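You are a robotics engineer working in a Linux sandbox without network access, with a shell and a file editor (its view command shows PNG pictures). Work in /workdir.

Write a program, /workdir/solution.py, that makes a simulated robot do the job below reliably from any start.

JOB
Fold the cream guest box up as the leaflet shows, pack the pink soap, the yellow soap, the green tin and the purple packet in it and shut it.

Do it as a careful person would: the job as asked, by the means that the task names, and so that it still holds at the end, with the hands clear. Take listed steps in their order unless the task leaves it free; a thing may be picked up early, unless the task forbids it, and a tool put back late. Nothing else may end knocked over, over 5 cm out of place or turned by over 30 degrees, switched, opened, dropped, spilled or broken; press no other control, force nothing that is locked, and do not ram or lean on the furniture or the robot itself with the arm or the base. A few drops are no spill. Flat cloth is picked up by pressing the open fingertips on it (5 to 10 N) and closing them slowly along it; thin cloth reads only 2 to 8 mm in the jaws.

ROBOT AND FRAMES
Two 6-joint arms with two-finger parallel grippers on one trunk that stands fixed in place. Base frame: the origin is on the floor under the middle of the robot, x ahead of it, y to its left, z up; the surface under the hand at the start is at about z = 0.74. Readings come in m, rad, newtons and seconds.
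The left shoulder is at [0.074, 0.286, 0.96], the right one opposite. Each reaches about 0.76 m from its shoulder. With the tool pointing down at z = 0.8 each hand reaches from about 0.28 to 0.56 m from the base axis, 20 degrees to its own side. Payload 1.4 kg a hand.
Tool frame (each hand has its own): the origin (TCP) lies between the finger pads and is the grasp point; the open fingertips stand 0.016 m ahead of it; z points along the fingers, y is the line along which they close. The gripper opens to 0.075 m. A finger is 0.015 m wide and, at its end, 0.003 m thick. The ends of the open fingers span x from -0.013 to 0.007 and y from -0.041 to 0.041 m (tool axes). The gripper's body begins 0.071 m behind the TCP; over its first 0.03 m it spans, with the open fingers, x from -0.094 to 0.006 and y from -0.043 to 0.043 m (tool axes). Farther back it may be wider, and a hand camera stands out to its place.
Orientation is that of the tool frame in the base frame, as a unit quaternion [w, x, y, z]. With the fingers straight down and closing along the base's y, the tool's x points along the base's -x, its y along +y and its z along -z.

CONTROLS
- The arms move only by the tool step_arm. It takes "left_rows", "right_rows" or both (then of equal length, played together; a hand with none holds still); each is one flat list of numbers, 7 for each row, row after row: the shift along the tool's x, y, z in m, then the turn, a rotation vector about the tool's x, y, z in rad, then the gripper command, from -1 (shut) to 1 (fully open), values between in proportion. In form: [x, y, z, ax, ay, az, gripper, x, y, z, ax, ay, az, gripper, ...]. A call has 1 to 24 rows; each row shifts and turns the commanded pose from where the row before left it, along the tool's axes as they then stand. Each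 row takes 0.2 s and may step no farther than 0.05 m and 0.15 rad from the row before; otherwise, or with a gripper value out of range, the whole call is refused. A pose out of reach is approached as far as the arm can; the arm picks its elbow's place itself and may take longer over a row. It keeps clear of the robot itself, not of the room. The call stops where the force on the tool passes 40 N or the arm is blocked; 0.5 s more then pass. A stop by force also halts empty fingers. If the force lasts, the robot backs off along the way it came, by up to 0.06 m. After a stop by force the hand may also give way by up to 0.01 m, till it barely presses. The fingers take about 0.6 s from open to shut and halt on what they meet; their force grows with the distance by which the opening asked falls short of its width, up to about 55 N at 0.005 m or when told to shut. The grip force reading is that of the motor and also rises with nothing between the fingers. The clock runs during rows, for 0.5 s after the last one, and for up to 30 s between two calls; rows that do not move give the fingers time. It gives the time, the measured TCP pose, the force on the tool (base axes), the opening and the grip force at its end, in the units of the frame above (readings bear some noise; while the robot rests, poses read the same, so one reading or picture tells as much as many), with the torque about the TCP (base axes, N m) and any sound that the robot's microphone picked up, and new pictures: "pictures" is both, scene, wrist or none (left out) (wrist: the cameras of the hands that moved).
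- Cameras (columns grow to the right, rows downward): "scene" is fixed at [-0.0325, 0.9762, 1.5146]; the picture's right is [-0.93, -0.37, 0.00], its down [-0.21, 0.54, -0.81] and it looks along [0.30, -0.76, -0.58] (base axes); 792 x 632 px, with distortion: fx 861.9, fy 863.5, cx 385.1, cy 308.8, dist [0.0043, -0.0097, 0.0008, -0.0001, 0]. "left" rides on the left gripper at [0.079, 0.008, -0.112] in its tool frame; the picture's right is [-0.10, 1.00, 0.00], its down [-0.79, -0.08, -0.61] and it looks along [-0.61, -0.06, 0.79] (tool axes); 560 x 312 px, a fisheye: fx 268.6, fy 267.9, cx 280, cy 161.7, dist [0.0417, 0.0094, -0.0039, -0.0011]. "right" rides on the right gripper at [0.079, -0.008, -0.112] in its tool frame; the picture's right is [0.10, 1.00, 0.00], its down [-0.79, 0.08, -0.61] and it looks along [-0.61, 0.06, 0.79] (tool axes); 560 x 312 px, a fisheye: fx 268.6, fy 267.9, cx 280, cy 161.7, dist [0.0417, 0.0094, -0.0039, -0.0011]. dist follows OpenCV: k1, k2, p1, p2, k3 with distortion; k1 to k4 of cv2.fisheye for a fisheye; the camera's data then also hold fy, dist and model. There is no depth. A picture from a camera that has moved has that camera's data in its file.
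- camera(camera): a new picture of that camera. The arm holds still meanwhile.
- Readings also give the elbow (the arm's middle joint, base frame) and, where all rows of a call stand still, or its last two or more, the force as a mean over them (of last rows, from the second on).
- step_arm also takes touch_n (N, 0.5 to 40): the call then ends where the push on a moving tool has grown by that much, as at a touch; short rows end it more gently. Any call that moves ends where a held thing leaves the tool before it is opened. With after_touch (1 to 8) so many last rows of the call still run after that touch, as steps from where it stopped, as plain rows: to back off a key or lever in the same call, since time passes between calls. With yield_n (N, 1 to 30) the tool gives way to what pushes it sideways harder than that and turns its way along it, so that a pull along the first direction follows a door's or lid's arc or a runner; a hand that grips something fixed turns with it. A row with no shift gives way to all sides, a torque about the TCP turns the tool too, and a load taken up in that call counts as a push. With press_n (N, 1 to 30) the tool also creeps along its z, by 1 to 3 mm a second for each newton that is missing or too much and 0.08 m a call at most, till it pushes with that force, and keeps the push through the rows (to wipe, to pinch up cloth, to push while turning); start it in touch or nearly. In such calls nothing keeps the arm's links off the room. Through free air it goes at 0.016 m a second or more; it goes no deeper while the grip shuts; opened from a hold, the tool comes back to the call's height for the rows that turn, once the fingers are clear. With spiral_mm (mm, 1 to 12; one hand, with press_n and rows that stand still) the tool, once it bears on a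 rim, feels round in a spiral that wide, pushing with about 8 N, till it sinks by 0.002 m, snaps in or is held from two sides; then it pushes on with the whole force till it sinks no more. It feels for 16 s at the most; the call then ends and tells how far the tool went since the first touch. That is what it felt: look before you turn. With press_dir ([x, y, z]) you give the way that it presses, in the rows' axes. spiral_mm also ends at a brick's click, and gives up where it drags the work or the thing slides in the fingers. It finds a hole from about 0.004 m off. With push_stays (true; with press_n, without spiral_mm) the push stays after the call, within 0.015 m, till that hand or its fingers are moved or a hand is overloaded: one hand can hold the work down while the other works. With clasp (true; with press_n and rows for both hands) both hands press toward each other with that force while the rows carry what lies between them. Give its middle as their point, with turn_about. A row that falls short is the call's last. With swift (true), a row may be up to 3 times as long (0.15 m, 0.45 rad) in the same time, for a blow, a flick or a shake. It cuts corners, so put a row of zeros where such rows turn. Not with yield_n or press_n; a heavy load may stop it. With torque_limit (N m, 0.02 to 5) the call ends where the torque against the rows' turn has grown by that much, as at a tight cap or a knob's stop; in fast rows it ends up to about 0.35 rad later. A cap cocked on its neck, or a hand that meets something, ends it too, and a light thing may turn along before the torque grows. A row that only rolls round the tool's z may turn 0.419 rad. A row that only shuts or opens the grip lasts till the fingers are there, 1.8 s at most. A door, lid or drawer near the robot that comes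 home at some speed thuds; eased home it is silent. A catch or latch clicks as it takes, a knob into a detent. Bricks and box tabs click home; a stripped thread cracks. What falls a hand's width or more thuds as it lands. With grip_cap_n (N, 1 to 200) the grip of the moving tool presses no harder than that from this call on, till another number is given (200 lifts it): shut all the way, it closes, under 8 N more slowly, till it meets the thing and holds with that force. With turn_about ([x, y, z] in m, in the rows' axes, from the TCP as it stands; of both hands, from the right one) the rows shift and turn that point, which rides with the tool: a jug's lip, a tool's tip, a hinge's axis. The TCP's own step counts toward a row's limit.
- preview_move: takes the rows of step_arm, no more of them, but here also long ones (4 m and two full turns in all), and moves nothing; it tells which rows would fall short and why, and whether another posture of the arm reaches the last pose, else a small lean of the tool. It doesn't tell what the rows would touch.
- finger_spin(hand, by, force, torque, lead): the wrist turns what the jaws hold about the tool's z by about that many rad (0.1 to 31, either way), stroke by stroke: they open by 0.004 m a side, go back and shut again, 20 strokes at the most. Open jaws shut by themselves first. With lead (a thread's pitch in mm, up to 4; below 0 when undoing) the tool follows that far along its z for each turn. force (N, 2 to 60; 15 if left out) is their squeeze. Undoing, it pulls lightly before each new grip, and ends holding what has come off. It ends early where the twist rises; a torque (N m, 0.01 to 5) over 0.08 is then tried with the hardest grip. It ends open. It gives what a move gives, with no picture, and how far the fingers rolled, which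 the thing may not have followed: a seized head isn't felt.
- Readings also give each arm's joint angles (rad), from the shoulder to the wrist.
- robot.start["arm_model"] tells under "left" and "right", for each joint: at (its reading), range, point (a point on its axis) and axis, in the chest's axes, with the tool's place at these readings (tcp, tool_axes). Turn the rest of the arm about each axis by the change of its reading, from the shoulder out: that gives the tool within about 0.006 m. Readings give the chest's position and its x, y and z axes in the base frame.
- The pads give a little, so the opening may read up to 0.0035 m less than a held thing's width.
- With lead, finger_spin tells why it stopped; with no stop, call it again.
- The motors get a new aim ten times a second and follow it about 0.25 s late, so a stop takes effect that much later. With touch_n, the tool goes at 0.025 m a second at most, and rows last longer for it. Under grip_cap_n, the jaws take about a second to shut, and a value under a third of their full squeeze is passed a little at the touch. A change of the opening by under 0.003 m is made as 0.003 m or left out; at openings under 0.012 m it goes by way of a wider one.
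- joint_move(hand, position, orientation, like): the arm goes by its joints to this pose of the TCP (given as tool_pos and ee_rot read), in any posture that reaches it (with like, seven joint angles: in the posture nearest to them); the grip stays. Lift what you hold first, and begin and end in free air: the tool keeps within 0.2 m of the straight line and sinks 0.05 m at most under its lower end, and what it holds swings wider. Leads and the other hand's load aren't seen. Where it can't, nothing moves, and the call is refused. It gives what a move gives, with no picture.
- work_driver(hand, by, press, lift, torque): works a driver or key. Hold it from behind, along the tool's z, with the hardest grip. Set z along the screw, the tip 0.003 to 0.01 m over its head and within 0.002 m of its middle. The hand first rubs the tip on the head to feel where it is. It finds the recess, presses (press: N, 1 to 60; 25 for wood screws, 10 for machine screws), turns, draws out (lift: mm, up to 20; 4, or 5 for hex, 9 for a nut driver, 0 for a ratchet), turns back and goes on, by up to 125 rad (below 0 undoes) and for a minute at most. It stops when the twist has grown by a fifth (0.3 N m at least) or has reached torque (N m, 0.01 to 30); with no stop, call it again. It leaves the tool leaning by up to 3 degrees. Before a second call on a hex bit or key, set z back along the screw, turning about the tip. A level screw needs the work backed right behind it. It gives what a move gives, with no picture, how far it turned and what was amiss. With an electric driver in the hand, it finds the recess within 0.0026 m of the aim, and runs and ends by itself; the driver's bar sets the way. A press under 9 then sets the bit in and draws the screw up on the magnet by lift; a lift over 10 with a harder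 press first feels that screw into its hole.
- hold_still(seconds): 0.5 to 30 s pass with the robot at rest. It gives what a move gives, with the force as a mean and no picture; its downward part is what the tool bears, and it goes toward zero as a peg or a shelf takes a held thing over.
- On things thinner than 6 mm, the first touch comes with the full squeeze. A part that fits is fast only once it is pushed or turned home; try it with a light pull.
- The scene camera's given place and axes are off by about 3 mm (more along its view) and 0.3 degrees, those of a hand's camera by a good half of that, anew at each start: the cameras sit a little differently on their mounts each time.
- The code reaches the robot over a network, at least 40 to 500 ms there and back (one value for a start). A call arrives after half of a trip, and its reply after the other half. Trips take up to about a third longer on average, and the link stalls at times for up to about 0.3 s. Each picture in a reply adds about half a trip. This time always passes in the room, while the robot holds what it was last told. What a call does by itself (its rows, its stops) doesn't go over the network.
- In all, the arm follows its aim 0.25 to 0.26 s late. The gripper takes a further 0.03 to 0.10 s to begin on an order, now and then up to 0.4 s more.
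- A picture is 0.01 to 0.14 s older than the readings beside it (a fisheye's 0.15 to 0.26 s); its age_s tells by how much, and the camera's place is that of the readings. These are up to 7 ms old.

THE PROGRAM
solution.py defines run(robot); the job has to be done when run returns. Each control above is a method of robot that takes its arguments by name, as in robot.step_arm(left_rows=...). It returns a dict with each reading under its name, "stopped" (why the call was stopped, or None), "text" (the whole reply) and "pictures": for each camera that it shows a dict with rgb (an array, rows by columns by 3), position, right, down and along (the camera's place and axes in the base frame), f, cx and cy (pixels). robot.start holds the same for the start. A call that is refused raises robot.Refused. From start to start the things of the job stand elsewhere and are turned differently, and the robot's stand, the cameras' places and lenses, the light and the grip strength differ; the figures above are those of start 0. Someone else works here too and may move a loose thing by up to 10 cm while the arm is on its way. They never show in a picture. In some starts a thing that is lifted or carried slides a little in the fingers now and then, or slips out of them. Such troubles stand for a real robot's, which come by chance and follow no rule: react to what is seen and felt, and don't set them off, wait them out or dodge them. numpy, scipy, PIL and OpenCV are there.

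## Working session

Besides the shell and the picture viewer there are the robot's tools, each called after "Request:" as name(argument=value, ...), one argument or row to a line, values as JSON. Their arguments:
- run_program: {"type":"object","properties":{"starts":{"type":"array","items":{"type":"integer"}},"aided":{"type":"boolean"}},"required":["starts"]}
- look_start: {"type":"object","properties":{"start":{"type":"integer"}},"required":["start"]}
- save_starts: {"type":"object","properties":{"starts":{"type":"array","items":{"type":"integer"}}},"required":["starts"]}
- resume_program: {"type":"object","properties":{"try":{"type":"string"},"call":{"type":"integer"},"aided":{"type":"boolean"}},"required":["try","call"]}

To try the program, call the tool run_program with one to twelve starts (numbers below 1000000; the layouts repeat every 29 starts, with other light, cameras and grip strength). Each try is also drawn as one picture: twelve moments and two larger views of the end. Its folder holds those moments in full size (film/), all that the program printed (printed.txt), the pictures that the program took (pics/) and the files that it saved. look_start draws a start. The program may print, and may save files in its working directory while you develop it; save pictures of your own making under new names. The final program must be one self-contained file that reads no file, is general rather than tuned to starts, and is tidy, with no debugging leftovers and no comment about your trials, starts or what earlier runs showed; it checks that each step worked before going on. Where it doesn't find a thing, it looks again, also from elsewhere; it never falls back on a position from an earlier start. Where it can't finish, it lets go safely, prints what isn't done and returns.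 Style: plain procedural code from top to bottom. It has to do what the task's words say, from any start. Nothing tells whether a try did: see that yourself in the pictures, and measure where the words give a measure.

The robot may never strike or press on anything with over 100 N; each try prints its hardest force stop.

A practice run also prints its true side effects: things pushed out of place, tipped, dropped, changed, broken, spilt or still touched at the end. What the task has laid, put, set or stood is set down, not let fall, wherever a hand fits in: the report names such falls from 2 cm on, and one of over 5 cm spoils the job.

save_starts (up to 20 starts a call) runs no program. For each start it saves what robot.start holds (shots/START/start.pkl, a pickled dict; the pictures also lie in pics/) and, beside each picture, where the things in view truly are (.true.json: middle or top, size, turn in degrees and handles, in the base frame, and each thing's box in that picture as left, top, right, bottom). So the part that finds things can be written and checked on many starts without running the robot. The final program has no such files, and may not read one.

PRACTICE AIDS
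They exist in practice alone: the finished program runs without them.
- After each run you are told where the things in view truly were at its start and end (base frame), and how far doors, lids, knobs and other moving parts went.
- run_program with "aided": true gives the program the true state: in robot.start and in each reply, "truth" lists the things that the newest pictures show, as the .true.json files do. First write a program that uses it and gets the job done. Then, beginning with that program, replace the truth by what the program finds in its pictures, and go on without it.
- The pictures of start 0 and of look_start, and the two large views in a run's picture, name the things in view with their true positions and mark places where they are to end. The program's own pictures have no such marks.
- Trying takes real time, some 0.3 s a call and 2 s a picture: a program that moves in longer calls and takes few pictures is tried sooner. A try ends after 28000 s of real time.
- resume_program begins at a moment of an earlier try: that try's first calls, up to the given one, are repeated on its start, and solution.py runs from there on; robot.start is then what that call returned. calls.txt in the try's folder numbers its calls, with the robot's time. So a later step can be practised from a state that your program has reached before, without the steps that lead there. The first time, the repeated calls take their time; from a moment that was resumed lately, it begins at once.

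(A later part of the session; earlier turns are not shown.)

```bash
cd /workdir && cat src/20_move.py
```

```text
# ---------------------------------------------------------------------------------- moving

FINGERTIP = np.array([2.0, 0, 16])
NO_PUSH = (0, 0, 0)
WAIT = {}


def to(p=None, R=None, gap=None, push=None):
    """A waypoint in the box frame: fingertip, attitude, opening, force to exert. What is left out stays."""
    values = dict(p=p, R=R, gap=gap, push=push)
    return {name: np.array(value, float) for name, value in values.items() if value is not None}


def read_pose(hand):
    w, x, y, z = job.reading[hand + '_ee_rot']
    return 1e3 * np.array(job.reading[hand + '_tool_pos']) - TABLE, Rotation.from_quat([x, y, z, w]).as_matrix()


def read_gap(hand):
    return 1e3 * job.reading[hand + '_gripper_width']


def link_angles(hand, p, R):
    """The angles of the links while the motors read this tool pose."""
    near = np.array(job.reading[hand + '_joint angles'])[JOINTS]
    return inverse(arms[hand].nominal, p, R, near)[0] + arms[hand].give


def sag(chain, q):
    """How far the arm's own weight turns each link beyond its motor."""
    _, R, points, axes = forward(chain, q)
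    centres = np.array([(points[1] + points[2]) / 2, (points[2] + points[3]) / 2, points[3], points[4],
                        points[5] + 30 * R[:, 2]])
    lever = np.array([LINK_WEIGHT[max(j - 1, 0):] @ (centres[max(j - 1, 0):] - points[j]) for j in range(6)])
    return FLEX * (lever[:, 0] * axes[:, 1] - lever[:, 1] * axes[:, 0])


def set_up(robot):
    job.robot, job.reading = robot, robot.start
    box.pose, box.folds = np.zeros(3), dict.fromkeys(PANELS, 0.0)
    room.scene_camera, room.things, room.far_side = {}, {}, np.full(len(CELL_Y), CELL_X[-1])
    for hand, arm in arms.items():
        arm.nominal = arm.chain = nominal_chain(robot.start, hand)
        arm.errors, arm.give, arm.heading = np.zeros(17), np.zeros(6), np.zeros(6)
        p, R = arm.command = read_pose(hand)
        arm.give = sag(arm.nominal, link_angles(hand, p, R))
        arm.q = link_angles(hand, p, R)
        arm.gap, arm.push, arm.finger, arm.pinning = read_gap(hand), np.zeros(3), 0, None
        arm.squeeze = arm.astray = False
        camera = camera_of(robot.start['pictures'][hand])
        arm.mount = R.T @ (camera['p'] - p), R.T @ camera['R']


def from_box(points, pose):
    return np.asarray(points) @ rot_z(pose[2]).T + [pose[0], pose[1], 0]


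def into_box(points, pose):
    return (np.asarray(points) - [pose[0], pose[1], 0]) @ rot_z(pose[2])


def guided_point(hand, gap):
    """The point that waypoints lead: between the fingertips, or the tip of finger -1 or 1."""
    return FINGERTIP + [0, arms[hand].finger * gap / 2, 0]


def tip_at(hand, q, gap):
    p, R = forward(arms[hand].chain, q)[:2]
    return into_box(p + R @ guided_point(hand, gap), box.pose), rot_z(-box.pose[2]) @ R


def aimed_tip(hand):
    return tip_at(hand, arms[hand].q, arms[hand].gap)


def measured_tip(hand):
    return tip_at(hand, link_angles(hand, *read_pose(hand)), read_gap(hand))[0]


def posture(hand, p, R, gap, near, pose):
    """Joint angles and their margin for a waypoint, with the box at this pose."""
    R = rot_z(pose[2]) @ R
    return inverse(arms[hand].chain, from_box(p, pose) - R @ guided_point(hand, gap), R, near)


def best_posture(hand, p, R, gap, pose):
    tries = [posture(hand, p, R, gap, MID_POSTURE + [0, 0, 0, 0, 0, roll], pose) for roll in (-1.2, 1.2)]
    return max(tries, key=lambda found: found[1])


def can_hold(hand, p, R, pose):
    """Whether the arm reaches a waypoint with ease, clear of its shelf and of what stands behind the box."""
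    arm = arms[hand]
    q, margin = best_posture(hand, p, R, 30, pose)
    if margin < 0.1:
        return False
    as_read, truly = (np.vstack(arm_parts(chain, q, 30)[:-1]) for chain in (arm.nominal, arm.chain))
    return (shelf_clearance(as_read) > 22 and shelf_clearance(truly) > 6
            and (truly @ [1, 0, -0.5, 1] < np.interp(truly[:, 1], CELL_Y, room.far_side)).all())


def grip_value(hand):
    return -1.0 if arms[hand].squeeze else float(np.clip(arms[hand].gap / 37.5 - 1, -1, 1))


def motor_row(hand, p, R, gap, push):
    """What to tell the motors so that the soft arm reaches a waypoint and pushes as asked."""
    arm = arms[hand]
    q, margin = posture(hand, p, R, gap, arm.q, box.pose)
    if margin < -0.2:
        raise InterruptedError('out of reach')
    arm.heading = np.clip(arm.heading + (q - arm.q) / 0.004, -1, 1)
    arm.q, arm.gap, arm.push = q, float(gap), push
    _, _, points, axes = forward(arm.chain, q)
    torque = np.cross(axes, from_box(p, box.pose) - points) @ (rot_z(box.pose[2]) @ push)
    arm.give = sag(arm.nominal, q) - FLEX * torque - PLAY * arm.heading
    motors = q - arm.give + torque / STIFFNESS + LAG * arm.heading
    aim = forward(arm.nominal, np.clip(motors, *(arm.nominal['limits'] + [0.07, -0.07]).T))
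    return aim[0], aim[1], grip_value(hand)


def rows_needed(start, end, speed, turn):
    change = (end['push'] - start['push']) @ start['R']
    angle = np.degrees(np.linalg.norm(rotation_vector(start['R'].T @ end['R'])))
    return int(np.ceil(max(1, np.linalg.norm(end['p'] - start['p']) / speed,
                           angle / turn + 0.6 * np.linalg.norm(change[:2]),
                           np.linalg.norm(change / [2.5, 2.5, 6]))))


def plan_rows(paths, speed, turn):
    now = {hand: to(*aimed_tip(hand), arms[hand].gap, arms[hand].push) for hand in paths}
    rows = {hand: [] for hand in paths}
    for k in range(max(map(len, paths.values()))):
        goal = {hand: {**now[hand], **path[min(k, len(path) - 1)]} for hand, path in paths.items()}
        count = max(rows_needed(now[hand], goal[hand], speed, turn) for hand in paths)
        for hand in paths:
            start, end = now[hand], goal[hand]
            twist = rotation_vector(start['R'].T @ end['R'])
            for s in np.arange(1, count + 1) / count:
                p, gap, push = (start[name] * (1 - s) + end[name] * s for name in ('p', 'gap', 'push'))
                rows[hand].append(motor_row(hand, p, start['R'] @ rotation(twist * s), gap, push))
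        now = goal
    return list(zip(*rows.values()))


def play_rows(hands, rows, options):
    """Send one call's worth of rows and return how many of them are done."""
    numbers = {hand + '_rows': [] for hand in hands}
    sources, done = [], 0
    while len(sources) < 24 and done < len(rows):
        steps = []
        for hand, (p, R, _) in zip(hands, rows[done]):
            p0, R0 = arms[hand].command
            steps.append(np.r_[R0.T @ (p - p0), rotation_vector(R0.T @ R)])
        excess = max(1, *[max(np.linalg.norm(s[:3]) / 49, np.linalg.norm(s[3:]) / 0.149) for s in steps])
        for hand, step, row in zip(hands, np.array(steps) / excess, rows[done]):
            p0, R0 = arms[hand].command
            arms[hand].command = p0 + R0 @ step[:3], R0 @ rotation(step[3:])
            numbers[hand + '_rows'] += [*map(float, step[:3] / 1e3), *map(float, step[3:]), row[2]]
        sources.append(done)
        done += excess == 1
    job.reading = job.robot.step_arm(**numbers, **options)
    text = job.reading['text']
    for hand in hands:
        arms[hand].astray |= f'{hand} hand out of reach' in text
    stop = job.reading['stopped']
    if stop and 'left the tool' in text:    # as card does all the time, while it folds
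        if 'stopped in row ' in text:
            done = max(1, sources[int(text.split('stopped in row ')[1].split()[0]) - 1])
        take_up_after_stop({hand: row[:2] for hand, row in zip(hands, rows[min(done, len(rows) - 1)])})
    elif stop:
        take_up_after_stop({hand: read_pose(hand) for hand in hands})
        raise InterruptedError(stop.split(';')[0])
    return done


def set_command(hand, pose):
    """Tell the robot outright which pose the motors are to aim at; tell whether it took the order."""
    x, y, z, w = Rotation.from_matrix(pose[1]).as_quat()
    try:
        job.reading = job.robot.joint_move(hand=hand, position=((pose[0] + TABLE) / 1e3).tolist(),
                                           orientation=[w, x, y, z], like=list(job.reading[hand + '_joint angles']))
    except job.robot.Refused:
        arms[hand].astray = True
        return False
    arms[hand].astray = bool(job.reading['stopped'])
    arms[hand].command = read_pose(hand) if arms[hand].astray else pose
    return not arms[hand].astray


def take_up_after_stop(moving):
    """A stop makes both hands slack: give the resting one its command again, and the moving ones these poses."""
    poses = {**{hand: arms[hand].command for hand in HANDS if hand not in moving}, **moving}
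    for _ in range(3):
        for hand in HANDS:
            arms[hand].command = read_pose(hand)
        if all([set_command(hand, pose) for hand, pose in poses.items()]):
            return


def start_afresh(hand):
    """Plan from where the hand really is."""
    arm = arms[hand]
    arm.q, arm.gap, arm.push = link_angles(hand, *read_pose(hand)), read_gap(hand), np.zeros(3)
    arm.squeeze = False


def move_together(paths, speed=36, turn=7.5, **options):
    """Lead hands through their waypoints, by speed and turn a row. A stop raises InterruptedError."""
    try:
        rows = plan_rows(paths, speed, turn)
        while rows:
            rows = rows[play_rows(list(paths), rows, options):]
    except InterruptedError:
        for hand in paths:
            start_afresh(hand)
        raise


def move(hand, *path, **options):
    move_together({hand: path}, **options)


def rise(hand, height):
    x, y, z = aimed_tip(hand)[0]
    if z < height - 1:
        move(hand, to(push=NO_PUSH), to([x, y, height]))


def catch_up(hand, tolerance):
    """Friction leaves the hand short of its aim: lead it on, level, till it is there."""
    goal = aimed_tip(hand)[0]
    for _ in range(3):
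        missing = (goal - measured_tip(hand)) * [1, 1, 0]
        if np.linalg.norm(missing) < tolerance:
            return
        move(hand, to(aimed_tip(hand)[0] + missing), WAIT, speed=10)


def travel(hand, p, R, gap):
    """Go straight to a waypoint in free air, rolling the wrist the way that its range allows."""
    if arms[hand].astray and set_command(hand, read_pose(hand)):
        start_afresh(hand)
    start, q_start = aimed_tip(hand)[0], arms[hand].q
    q_end = best_posture(hand, p, R, gap, box.pose)[0]
    between = [to(start * (1 - s) + np.array(p) * s, tip_at(hand, q_start * (1 - s) + q_end * s, gap)[1], gap)
               for s in (0.25, 0.5, 0.75)]
    move(hand, *between, to(p, R, gap))


def let_go(hand):
    """Stop pushing, open a little and draw the fingers back along their length."""
    arms[hand].finger, arms[hand].squeeze = 0, False
    p, R = aimed_tip(hand)
    move(hand, to(push=NO_PUSH), to(gap=min(75, read_gap(hand) + 14)), WAIT, WAIT, to(p - 50 * R[:, 2]),
         speed=12, grip_cap_n=200)


def carefully(hand, step, *details):
    """Carry out a step; if the hand is stopped on the way, take it back so that the step can be tried again."""
    try:
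        step(*details)
    except InterruptedError as reason:
        print(f'{step.__name__} was stopped: {reason}')
        let_go(hand)
        return False
    return True
```

```bash
cd /workdir && cat src/10_arms.py; cat dev/hook.py
```

```text
"""Fold the cream guest box from its flat blank, pack the four things in it and shut it.

Lengths are in mm, angles in degrees (joint angles in rad) and forces in N. Heights count from the
table top. The box frame has its origin in the middle of the box's base, with the front wall toward
-y. A fold reads 0 when flat and 90 when the box is shut.
"""
from types import SimpleNamespace

import cv2
import numpy as np
from scipy.ndimage import map_coordinates, minimum_filter1d
from scipy.spatial.transform import Rotation

HANDS = ('left', 'right')
OTHER = {'left': 'right', 'right': 'left'}
TABLE = np.array([0, 0, 740.0])

job = SimpleNamespace()                             # the robot and its latest reading
arms = {hand: SimpleNamespace() for hand in HANDS}  # each arm's model and what it was last told
box = SimpleNamespace()                             # the box's pose and folds, as last seen
room = SimpleNamespace()                            # the table's edge and what stands round the box


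# ---------------------------------------------------------------------------------- rotations

def cos_sin(angle):
    return np.array([np.cos(np.radians(angle)), np.sin(np.radians(angle))])


def rotation(vector):
    return cv2.Rodrigues(np.array(vector, float))[0]


def rotation_vector(matrix):
    return Rotation.from_matrix(matrix).as_rotvec()


def rot_x(angle):
    return rotation([np.radians(angle), 0, 0])


def rot_y(angle):
    return rotation([0, np.radians(angle), 0])


def rot_z(angle):
    return rotation([0, 0, np.radians(angle)])


def wrapped(angle):
    return (angle + 180) % 360 - 180


def unit(vectors):
    return vectors / (np.linalg.norm(vectors, axis=-1, keepdims=True) + 1e-9)


def attitude(heading, lean=0, toward=0):
    """Fingers down, their broad side toward heading; the hand leans over in the direction toward."""
    return rot_z(toward) @ rot_y(lean) @ rot_z(heading - toward) @ np.diag([-1.0, 1, -1])


# ---------------------------------------------------------------------------------- the arms

JOINTS = [0, 1, 3, 4, 5, 6]
MID_POSTURE = np.array([0, 0.5, 1.3, 1.0, 1.57, 0])
LINK_WEIGHT = 9.81 * np.array([1.47, 0.98, 0.47, 0.4, 0.7])
STIFFNESS = np.array([80, 80, 80, 10, 10, 10]) * 1e3    # of the motors, N mm / rad
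FLEX = np.array([0, 0.74, 0.74, 5, 5, 0]) / 1e6         # between motor and link, rad / N mm
PLAY = np.array([1.5, 0.6, 0.5, 0.3, 0, 0]) / 1e3       # half the backlash
LAG = np.array([2.2, 6.5, 5, 3.5, 4, 4.5]) / 1e3        # how far friction holds a motor back


def nominal_chain(start, hand):
    model = start['arm_model'][hand]
    chest = np.array(start['chest axes']).T
    origin = 1e3 * np.array(start['chest position']) - TABLE
    return dict(at=np.array(model['at'])[JOINTS],
                limits=np.array(model['range'])[JOINTS],
                points=1e3 * np.array(model['point'])[JOINTS] @ chest.T + origin,
                axes=unit(np.array(model['axis'])[JOINTS] @ chest.T),
                tcp=1e3 * chest @ model['tcp'] + origin,
                R=Rotation.from_matrix(chest @ np.array(model['tool_axes']).T).as_matrix())


def corrected_chain(chain, errors):
    """The chain with six joint offsets, a shift of its foot and a tilt of its foot."""
    tilt = rotation([errors[9], errors[10], 0])
    foot = chain['points'][0]
    return dict(chain, at=chain['at'] - errors[:6], axes=chain['axes'] @ tilt.T, R=tilt @ chain['R'],
                points=(chain['points'] - foot) @ tilt.T + foot + errors[6:9],
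                tcp=tilt @ (chain['tcp'] - foot) + foot + errors[6:9])


def forward(chain, q):
    """The tool's place and axes, and each joint's point and axis."""
    R, shift = np.eye(3), np.zeros(3)
    points, axes = np.empty((6, 3)), np.empty((6, 3))
    for i, angle in enumerate(q - chain['at']):
        points[i] = R @ chain['points'][i] + shift
        axes[i] = R @ chain['axes'][i]
        R = R @ rotation(chain['axes'][i] * angle)
        shift = points[i] - R @ chain['points'][i]
    return R @ chain['tcp'] + shift, R @ chain['R'], points, axes


def inverse(chain, p, R, q):
    """Joint angles near q for a tool pose, and their least distance from a limit (-9: out of reach)."""
    for _ in range(60):
        p_now, R_now, points, axes = forward(chain, q)
        error = np.r_[p - p_now, 200 * rotation_vector(R @ R_now.T)]
        if np.linalg.norm(error) < 0.02:
            break
        J = np.vstack([np.cross(axes, p_now - points).T, 200 * axes.T])
        step = np.linalg.solve(J.T @ J + 10 * np.eye(6), J.T @ error)
        q = q + step * min(1, 0.4 / np.abs(step).max())
        q[2] = max(q[2], -0.1)
    margin = np.min([q - chain['limits'][:, 0], chain['limits'][:, 1] - q])
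    return q, margin if np.linalg.norm(error) < 1 else -9


def row_of_balls(start, end, radius, count):
    return np.c_[np.linspace(start, end, count), np.full(count, radius)]


def arm_parts(chain, q, gap):
    """The arm as convex groups of balls (x, y, z, radius); the fingers and the palm come first."""
    p, R, points, axes = forward(chain, q)
    sections = ((14, -3, 3), (7, -9, 4), (0, -17, 5.5), (-10, -28, 7.5), (-20, -40, 11.5), (-32, -55, 17),
                (-52, -94, 23))
    hand = [np.vstack([row_of_balls([back + t / 2, side * (gap + t) / 2, z], [6 - t / 2, side * (gap + t) / 2, z],
                                    t / 2, 5) for z, back, t in sections]) for side in (-1, 1)]
    hand += [np.vstack([row_of_balls([-78, y, -80], [-10, y, -80], 19, 4) for y in (-25, 0, 25)]),
             row_of_balls([-44, 0, -165], [-44, 0, -110], 33, 3),
             row_of_balls([-10, 0, -112], [70, 0, -112], 7, 6),
             np.array([[82, 0, -116, 17]])]
    forearm = unit(points[3] - points[2])
    wrist = p + R @ [-44, 0, -165]
    outward = unit(points[4] - wrist)
    return [np.c_[part[:, :3] @ R.T + p, part[:, 3]] for part in hand] + [
        row_of_balls(points[3] + 35 * outward, wrist + 60 * outward, 36, 3),
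        row_of_balls(points[2] + 58 * np.cross(forearm, axes[2]) + 15 * forearm, points[3], 36, 8),
        row_of_balls(0.3 * points[1] + 0.7 * points[2], points[2], 45, 2)]


def shelf_clearance(balls):
    """How far the balls keep from the shelf that carries the arms."""
    beyond = np.maximum(abs(balls[:, :3] - [40, 0, 90]) - [120, 430, 30], 0)
    return (np.linalg.norm(beyond, axis=1) - balls[:, 3]).min()


# ======================= practice hooks (not part of the final program) =======================
import pickle, sys, time, os, traceback
np.set_printoptions(precision=1, suppress=True, linewidth=200)
D = dict(T={}, old={}, gauge=None, n=0, fresh=set())
SHORT = {'left side': 'LS', 'right side': 'RS', 'left front ear': 'lfe', 'right front ear': 'rfe', 'left back ear': 'lbe', 'right back ear': 'rbe', 'front wall': 'FW', 'wall top': 'WT', 'inner wall': 'IW', 'back wall': 'BW', 'lid': 'LID', 'left lid wing': 'lw', 'right lid wing': 'rw', 'lid flap': 'fl'}
def log(*a):
    with open('log.txt', 'a') as f: f.write(' '.join(map(str, (f"{job.reading['time_s']:.0f}",) + a)) + '\n')
def print(*a): log('PRINT', *a)
def note(r):
    for t in r.get('truth', []): n = t['name'].replace('cream guest box ', ''); D['T'][n] = t; D['fresh'].add(n)
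def fmt(v, n=0): return ','.join(f'{x:.{n}f}' for x in v)
def true_pose():
    b = D['T'].get('cream guest box')
    if not b: return None
    t = np.r_[np.array(b['centre'][:2]) * 1e3, b['yaw']]
    if D['gauge'] is None: return t
    e0, t0 = D['gauge']; return np.r_[from_box(into_box([t[0], t[1], 0], t0), e0)[:2], t[2] - t0[2] + e0[2]]
def pose_err():
    t = true_pose()
    return np.zeros(3) if t is None else np.r_[into_box([t[0], t[1], 0], box.pose)[:2], wrapped(t[2] - box.pose[2])]
def changed():
    out = []
    for k, v in SHORT.items():
        if k in D['T'] and abs(D['T'][k]['now'] - D['old'].get(k, 0)) > 1.4: D['old'][k] = D['T'][k]['now']; out.append(f"{v}={D['old'][k]:.0f}")
    return ' '.join(out)
class Spy:
    def __init__(s, r): s.r = r; s.start = r.start; s.Refused = getattr(r, 'Refused', KeyError); s.calls = 0; note(r.start)
    def __getattr__(s, name):
        def call(**k):
            try: r = getattr(s.r, name)(**k)
            except s.Refused as e: log('   !! refused', name, str(e)[:150]); raise
            note(r); s.calls += 1
            if name in ('step_arm', 'joint_move'):
                extra = [l.replace('out of reach, approached as far as the arm can', 'OOR')[:160] for l in r['text'].split('\n') if l and not l.startswith(('time_s', 'left_', 'right_', 'chest', 'stops so')) and 'joints allow' not in l]
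                if extra: log('   !!', name[0], [e.replace('; the commanded pose is now the measured one', '') for e in extra])
            return r
        return call
_move_together = move_together
def move_together(paths, **k):
    _move_together(paths, **k)
    f = sys._getframe(1)
    if f.f_code.co_name == 'move': f = f.f_back
    if f.f_code.co_name in ('travel', 'rise'):
        for h in paths:
            with open('track.txt', 'a') as o: o.write(f"{h[0] == 'r':d} " + ' '.join(f'{x:.4f}' for x in np.r_[job.reading['time_s'], arms[h].q, arms[h].heading, link_angles(h, *read_pose(h)) - arms[h].q]) + '\n')
        return
    e = pose_err(); r = job.reading
    log('.', f.f_code.co_name[:9], *[f"{h[0]}:{fmt(measured_tip(h), 1)} F{fmt(np.array(r[h + '_wrist_force']) @ rot_z(box.pose[2]))} g{read_gap(h):.1f}/{r[h + '_gripper_force']:.0f}" for h in paths], 'box' + fmt(e) if abs(e).max() > 2 else '', changed())
_take_view = take_view; VIEWS = []
def take_view(c):
    v = _take_view(c); VIEWS.append({k: x for k, x in v.items() if k != 'edges'}); del VIEWS[:-4]; return v
_fit_box = fit_box
def fit_box(*a):
    r = _fit_box(*a); D['q'] = D.get('q', '') + f'{r.found:.0f}/{r.share:.2f}/{min(r.lead, 99):.0f} '; return r
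_look = look
def look(hand, *choices):
    loose = [k for s in choices for k in s[0]]
    before = box.pose.copy(), dict(box.folds); D['fresh'] = set(); D['q'] = ''
    try: _look(hand, *choices)
    finally:
        D['n'] += 1; T = {k: D['T'][k]['now'] for k in SHORT if k in D['fresh']}
        pickle.dump(dict(views=VIEWS[-3:], before=before, loose=choices, after=(box.pose, box.folds), true=(true_pose(), T), known={k: D['T'][k]['now'] for k in SHORT if k in D['T']}), open(f"look{D['n']:02d}.pkl", 'wb'))
        log(f"LOOK{D['n']}", fmt(box.pose), 'e' + fmt(pose_err(), 1), D['q'], *[f"{SHORT[k]}={box.folds[k]:.0f}" + (f"({T[k]:.0f})" if k in T else '') for k in SHORT if k in loose or k in T and abs(T[k] - box.folds[k]) > 5])
_fit_arm = fit_arm
def fit_arm(h, s):
    r = _fit_arm(h, s); D['cal' + h] = f"{h[0]} n{len(s)} res{r:.2f}"; return r
_calibrate = calibrate
def calibrate(n):
    _calibrate(n); D['gauge'] = None; t = true_pose()
    if t is not None: D['gauge'] = box.pose.copy(), t
    log('CAL', D.get('calleft'), D.get('calright'), *[fmt(arms[h].errors[11:14], 1) for h in HANDS])
_survey_table = survey_table
def survey_table():
    _survey_table(); pickle.dump((VIEWS, box.pose, room.clearance), open('survey.pkl', 'wb')); log('SURVEY', room.near_edge, room.far_side.min())
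_choose_first_side = choose_first_side
def choose_first_side():
    r = _choose_first_side(); log('PLAN', fmt(box.pose), '->', fmt(r[0]), r[1].name, r[1].heading, 'work', fmt(room.work_place)); return r
_find_in_view = find_in_view
def find_in_view(v, name):
    r = _find_in_view(v, name); t = D['T'].get(name); D['m'] = D.get('m', 0) + 1; e = ''
    if t and r and D['gauge']: e = 'e' + fmt(from_box(into_box(np.array(t['centre']) * 1e3 - TABLE, D['gauge'][1]), D['gauge'][0]) - r[0] * [1, 1, 0]) + f" yaw{r[1]}({t['yaw']:.0f}) tilt{t.get('tilt')}"
    pickle.dump(({k: x for k, x in v.items() if k != 'edges'}, name, r, t), open(f"find{D['m']:02d}.pkl", 'wb'))
    log(f"FIND{D['m']}", name[:4], r and fmt(into_box(r[0], box.pose)[:2]), e); return r
def mark(name):
    pickle.dump((arms, box, room, D, {k: v for k, v in vars(job).items() if k not in ('robot', 'reading')}), open(f'state_{name}.pkl', 'wb')); log('MARK', name, 'call', job.robot.calls)
def restore(folder, name):
    a, b, r, d, j = pickle.load(open(f'/workdir/runs/{folder}/state_{name}.pkl', 'rb'))
    for h in HANDS: vars(arms[h]).update(vars(a[h]))
    vars(box).update(vars(b)); vars(room).update(vars(r)); D.update(d); vars(job).update(j)
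    job.robot.calls = int([l for l in open(f'/workdir/runs/{folder}/log.txt') if f'MARK {name} ' in l][0].split()[-1])
def _marked(f):
    def g(*a): mark(f.__name__); return f(*a)
    return g
for _n in ('fold_sides_and_ears', 'fold_front', 'fold_lid', 'pack_things', 'shut_lid'):
    if _n in globals(): globals()[_n] = _marked(globals()[_n])
def prepare(robot):
    if robot.start.get('time_s', 1) == 0 and 'arm_model' in robot.start: return set_up(robot)
    job.robot, job.reading = robot, robot.start
    if 'left_tool_pos' not in robot.start: job.reading = robot.hold_still(seconds=.5)
_run = globals().get('run')
def run(robot):
    robot = Spy(robot)
    try:
        if "main" in globals() and robot.start.get('time_s', 1) != 0: prepare(robot); main()
        else: _run(robot)
    except Exception: log('ERR', repr(sys.exc_info()[1]), [(f.name, f.lineno) for f in traceback.extract_tb(sys.exc_info()[2])][::-1])
    log('END cpu', round(time.process_time()), changed())
```

```bash
cd /workdir && cat src/70_fold.py
```

```text
# ---------------------------------------------------------------------------------- sides and ears

def pin_front(sign):
    """Hold the flat front down with the right hand, away from the side that the left hand works on."""
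    if sign < 0:
        pin('right', (70, -138, CARD), attitude(15, 48, -85), 14)
    else:
        pin('right', (-28, -138, CARD), attitude(-15, 45, -105), 14)


def twist_ear(sign, end, top):
    """Grip an ear from above and swing it inward about its upright hinge."""
    def held(fold, flip, above=0, off=0):
        along = np.array([-sign, end, 0]) * np.r_[cos_sin(fold)[::-1], 0]
        inward = np.array([-sign, -end, 0]) * np.r_[cos_sin(fold), 0]
        p = np.array([86.5 * sign, 63 * end, 21.5 + 1.5 * flip + above]) + (39 + 3 * flip - 2 * end) * along
        return to(p - off * inward, np.c_[flip * along, np.cross([0, 0, -1], flip * along), [0, 0, -1]])

    def ease(flip):
        way = [held(fold, flip) for fold in np.linspace(start, top, 7)]
        q, least = best_posture('left', way[0]['p'], way[0]['R'], 10, box.pose)
        for point in way:
            q, margin = posture('left', point['p'], point['R'], 10, q, box.pose)
            least = min(least, margin)
        return least

    arms['left'].finger = 0
    name = ear_name(sign, end)
    start = max(8, box.folds[name])
    splay = 38 * cos_sin(box.folds[SIDE[sign] + ' side'])[0] * cos_sin(start)[0] + 0.6 * (start - box.folds[name])
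    flip = max((-1, 1), key=ease)
    travel('left', **held(start, flip, 46, splay / 2), gap=abs(splay) + 24)
    move('left', held(start, flip, 31, splay / 2), WAIT, held(start, flip, off=splay / 2), WAIT,
         {**held(start, flip), **to(gap=8)}, WAIT, to(gap=0), WAIT, WAIT, WAIT, speed=12)
    check_grip('left', name)
    move('left', *[held(fold, flip) for fold in np.linspace(start, top, 11)[1:]], WAIT)
    job.reading = job.robot.hold_still(seconds=10)
    move('left', *[held(fold, flip) for fold in np.linspace(top, 85, 5)[1:]], to(gap=18), WAIT, WAIT,
         held(85, flip, 50))


def ear_name(sign, end):
    return SIDE[sign] + (' front ear' if end < 0 else ' back ear')


def look_at_ears(sign, *choices):
    look_from('left', (50 * sign - 10, 0, 100), attitude(0), *choices)


def fold_ear(sign, end):
    name = ear_name(sign, end)
    for top in (147, 152, 156):
        check_pin()
        carefully('left', twist_ear, sign, end, top)
        look_at_ears(sign, any_fold(name, -40, 130))
        if box.folds[name] > 77:
            return
    raise RuntimeError(f'the {name} does not stay in')


def fold_sides_and_ears(first):
    signs = [int(np.sign(first.hinge[0])), -int(np.sign(first.hinge[0]))]
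    for sign, flap in zip(signs, (first, side_flap(signs[1]))):
        stand_up(flap)
        bring_to_work_place(14)
        pin_front(sign)
        set_upright(side_flap(sign), (84.5, 95), SIDE_STAGES, 14)
        if flap is first:
            unpin('right')
            watch_box()
    for sign in signs[::-1]:
        if sign == signs[0]:
            bring_to_work_place(28)
            pin_front(sign)
        look_at_ears(sign, *[any_fold(ear_name(sign, end), -50, 30) for end in SIDE])
        for end in (-sign, sign):
            fold_ear(sign, end)
        unpin('right')


# ---------------------------------------------------------------------------------- the front wall

FRONT_X = -10       # where the right hand works on the front, between the tabs
FRONT_VIEW = (-45, -126, 125), attitude(43, 30, 223)
LOCKED_FRONT = {'front wall': 89.0, 'wall top': 88.0, 'inner wall': 91.0}
FRONT_STATES = [LOCKED_FRONT] + [{'front wall': float(wall), 'wall top': min(0.9 * rest, 26 + 0.2 * rest),
                                  'inner wall': max(0.1 * rest, 0.8 * rest - 26)}
                                 for wall in range(0, 58, 3) for rest in range(wall // 3, 70 + wall, 4)]


def from_front(lean, pitch=20):
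    """The right hand's attitude for work on the front: it leans toward -y and toward the robot."""
    return rot_x(lean) @ rot_y(-pitch) @ attitude(0)


def on_inner_wall(wall, top, inner, radius, off=0):
    """A point of the inner wall for these folds of front wall, wall top and inner wall."""
    total = wall + top + inner
    y, z = ([66.5, HALF] + 39.1 * cos_sin(wall) + 6.8 * cos_sin(wall + top) + radius * cos_sin(total)
            + off * cos_sin(total - 90))
    return np.array([0, -y, z])


def lift_front_edge():
    for _ in range(6):
        look_at_flap(FRONT_FLAP, -4, 50)
        if box.folds['wall top'] + box.folds['inner wall'] > 8:
            return
        carefully('left', pinch_up, FRONT_FLAP)
        box.folds['inner wall'] = 3.0
    raise RuntimeError('the front edge did not come up')


def raise_front():
    """Grip the inner wall, crease the wall top, and draw the front wall up behind it."""
    def rolled(total):
        return to(on_inner_wall(0, total - 14, 14, radius), from_front(90 - total), push=(0, 1, 0))

    def drawn(wall, total, force):
        return to(on_inner_wall(wall, (total - wall) / 2, (total - wall) / 2, radius), from_front(90 - total),
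                  push=np.r_[0, force * cos_sin(wall)[::-1]])

    flap = flap_of('inner wall', (0, -105.6), -90, 0, FRONT_FLAP.length)
    radius = scoop('right', flap, box.folds['wall top'] + box.folds['inner wall'], 40, from_front(40)) - 6.8
    arms['right'].squeeze = True
    move('right', rolled(55), rolled(74), WAIT)
    move('right', rolled(100), WAIT)
    move('right', drawn(0, 98, 0), drawn(15, 96, 6), drawn(30, 94, 6), drawn(50, 92, 5), drawn(70, 90, 4),
         drawn(84, 88, 4), WAIT)
    move('right', drawn(65, 90, 2), drawn(42, 90, 0))
    arms['right'].squeeze = False
    move('right', to(gap=20), WAIT, WAIT, to(on_inner_wall(42, 24, 24, 55)))


def push_front_by_inner_wall(wall, top, inner):
    """Push the front wall upright with the back of the inner finger, so that the inner wall tips over the ears."""
    def pushing(folds, force, off=HALF):
        return to(on_inner_wall(*folds, 32, off) + [FRONT_X, 0, 0], push=np.r_[0, force * cos_sin(sum(folds))[::-1]])

    arms['right'].finger = -FRONT_FLAP.outer_finger
    travel('right', on_inner_wall(wall, top, inner, 55, 12) + [FRONT_X, 0, 0], from_front(32), 42)
    move('right', pushing((wall, top, inner), 0, off=12))
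    move('right', pushing((wall, top, inner), 0), pushing((65, 52, 10), 1), pushing((77, 66, 13), 2.5),
         to((FRONT_X, -33, 44), from_front(30), 44, (0, -0.5, -5.5)), WAIT, speed=10)


def push_front_by_its_face(wall):
    """Where the inner wall is creased already, the outer finger pushes the front up and the inner one it down."""
    def pushing(fold, force, off=HALF):
        y, z = [66.5, HALF] + 24 * cos_sin(fold) + off * cos_sin(fold - 90)
        return to((FRONT_X, -y, z), push=(0, force, 0))

    arms['right'].finger = FRONT_FLAP.outer_finger
    before = pushing(wall, 0, off=12)
    travel('right', before['p'] - 80 * from_front(42)[:, 2], from_front(42), 72)
    move('right', before, pushing(wall, 0), pushing(70, 2), pushing(84, 4), WAIT, speed=12)
    move('right', to(gap=56), to(gap=40), to((FRONT_X, -68, 24), from_front(20), 38), WAIT,
         to((FRONT_X, -68, 21), from_front(0), 32, (0, 2.5, -3)), to((FRONT_X, -68, 12), gap=29), WAIT, speed=5, turn=5)


def press_inner_wall_down():
    """Bear on the inner wall ever harder, till its crease gives and the finger drops to the base."""
    for height in range(37, -20, -7):
        goal = measured_tip('right')[2] - 5
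        if goal < 14:
            return
        inside = np.sqrt(max(0, 32 ** 2 - (43 - goal) ** 2))
        try:
            move('right', to((FRONT_X, inside - 61, height), from_front(np.clip(1.3 * (goal - 22), 0, 30)),
                             inside + 12, (0, -2 - (43 - goal) / 12, -7)))
        except InterruptedError:
            break
    if measured_tip('right')[2] > 24:
        raise InterruptedError('the inner wall did not go down')


def lock_front():
    """Fold the inner wall down inside, close the fingers on the double wall and slide its tabs into the slots."""
    def astride(gap, height=12, force=0):
        return to((FRONT_X, max(gap, 9) / 2 - 68, height), from_front(0), gap, (0, 0, -force))

    wall, top, inner = (box.folds[name] for name in LOCKED_FRONT)
    if top + inner > 75:
        push_front_by_its_face(wall)
    else:
        push_front_by_inner_wall(wall, top, inner)
        press_inner_wall_down()
    arms['right'].finger = 0
    move('right', astride(30), WAIT)
    for gap in (22, 17.5, 13.7, 10, 6):
        move('right', astride(gap), WAIT, WAIT)
        if read_gap('right') > gap + 9:
            raise InterruptedError('the double wall did not close')
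    for height in (12, 6):      # as the squeeze eases, the pads slip down and take the inner wall along
        move('right', to(gap=6 if read_gap('right') < 10.5 else 2), WAIT, WAIT, WAIT)
        move('right', astride(arms['right'].gap, height, 16), WAIT, to(gap=10), WAIT, WAIT, WAIT)
    move('right', to(gap=14), WAIT, to(push=NO_PUSH), to(gap=30), WAIT, WAIT)
    move('right', to((FRONT_X, -63, 85)), speed=20)


def fold_front():
    bring_to_work_place(22)
    watch_box()
    lift_front_edge()
    pin('left', (-20, 15, CARD), attitude(0, 25, 90), 22)
    for _ in range(8):
        look_from('right', *FRONT_VIEW, FRONT_STATES)
        if box.folds['front wall'] > 78:
            box.folds.update(LOCKED_FRONT)
            box.folds.update({f'{side} {part}': 89.0 for side in SIDE.values() for part in ('side', 'front ear')})
            unpin('left')
            return
        check_pin()
        carefully('right', raise_front if box.folds['front wall'] < 15 else lock_front)
    raise RuntimeError('the tabs of the front wall did not lock')


# ---------------------------------------------------------------------------------- the lid

def on_lid(wall, total, radius, off=0, x=0):
    """A point of the lid, or off its inner face, for a fold of the back wall and a total of wall and lid."""
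    return np.r_[x, [66.5, HALF] + 39.1 * cos_sin(wall) + radius * cos_sin(total) + off * cos_sin(total + 90)]


def lid_push(total, force):
    return np.r_[0, force * cos_sin(total + 90)]


def lid_states(walls, lids):
    return [{'back wall': wall, 'lid': lid} for wall in np.arange(*walls, 5.0) for lid in np.arange(*lids, 1.5)]


def lid_total():
    return box.folds['back wall'] + box.folds['lid']


def lift_lid():
    """Lift the lid off the table by a wing, which turns in a light grip."""
    def lifted(wall, force):
        return to(on_lid(wall, wall + 4 * force, 72.4, 12, 82.1), attitude(-90, 6 + 0.2 * wall, -90),
                  push=lid_push(wall, force))

    arms['left'].finger = 0
    x = 82.1 + 15 * cos_sin(box.folds['right lid wing'])[0]
    travel('left', (x, 172, 62), attitude(-90, 6, -90), 28)
    move('left', WAIT, to((x, 178, 12)), to((82.1, 178, 13), gap=8), WAIT, to(gap=0), WAIT, WAIT, WAIT, speed=12)
    check_grip('left', 'right lid wing')
    move('left', *[lifted(wall, 2) for wall in (15, 30, 45, 55)], WAIT, grip_cap_n=15)
    move('left', lifted(42, 0.8), lifted(28, 0), to(gap=20), WAIT, WAIT, to(on_lid(28, 28, 72, 60, 82)),
         grip_cap_n=200)


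def raise_back_wall():
    """Push the lid up from behind till the back wall stands, and let the crease set."""
    def pushed(total):
        return to(on_lid(90, total, 98, -HALF, 30) + [0, 4, 0], push=lid_push(total, 2))

    def top_edge(wall, lid):
        return on_lid(wall, wall + lid, 124.5, x=30)

    arms['left'].finger = 0
    wall, lid = box.folds['back wall'], box.folds['lid']
    travel('left', top_edge(wall, lid) + [0, 30, 60], attitude(90, 10, 90), 0)
    move('left', to(top_edge(wall, lid) + [0, 25, -22]), WAIT)
    move('left', *[to(top_edge(wall + (90 - wall) * s, lid + 8 * s) + [0, 2, -25], push=(0, -min(1.2, 2.4 * s), 0))
                   for s in np.linspace(0, 1, 6)], WAIT, speed=15)
    move('left', pushed(106), WAIT, pushed(116), WAIT, speed=10)
    job.reading = job.robot.hold_still(seconds=8)
    move('left', *[to(on_lid(fold, fold + 15, 98, x=30), push=NO_PUSH) for fold in (80, 60, 45)],
         to(top_edge(45, 15) + [0, 30, 40]), speed=15)


def fold_lid():
    look_from('left', (0, 130, 90), attitude(45))
    bring_to_work_place(28)
    pin('right', (10, 22, CARD), attitude(-25, 38, -110), 18)
    for sign in SIDE:
        stand_up(wing_flap(sign))
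        set_upright(wing_flap(sign), (90, 108), WING_STAGES, 10)
    stand_up(LID_FLAP)
    for _ in range(5):
        step = lift_lid if lid_total() < 12 else raise_back_wall
        check_pin()
        carefully('left', step)
        rise('left', 130 if step is lift_lid else 190)
        look('left', lid_states((0, 70), (-4, 32)))
        if lid_total() > 45:
            return
    raise RuntimeError('the back wall did not come up')
```

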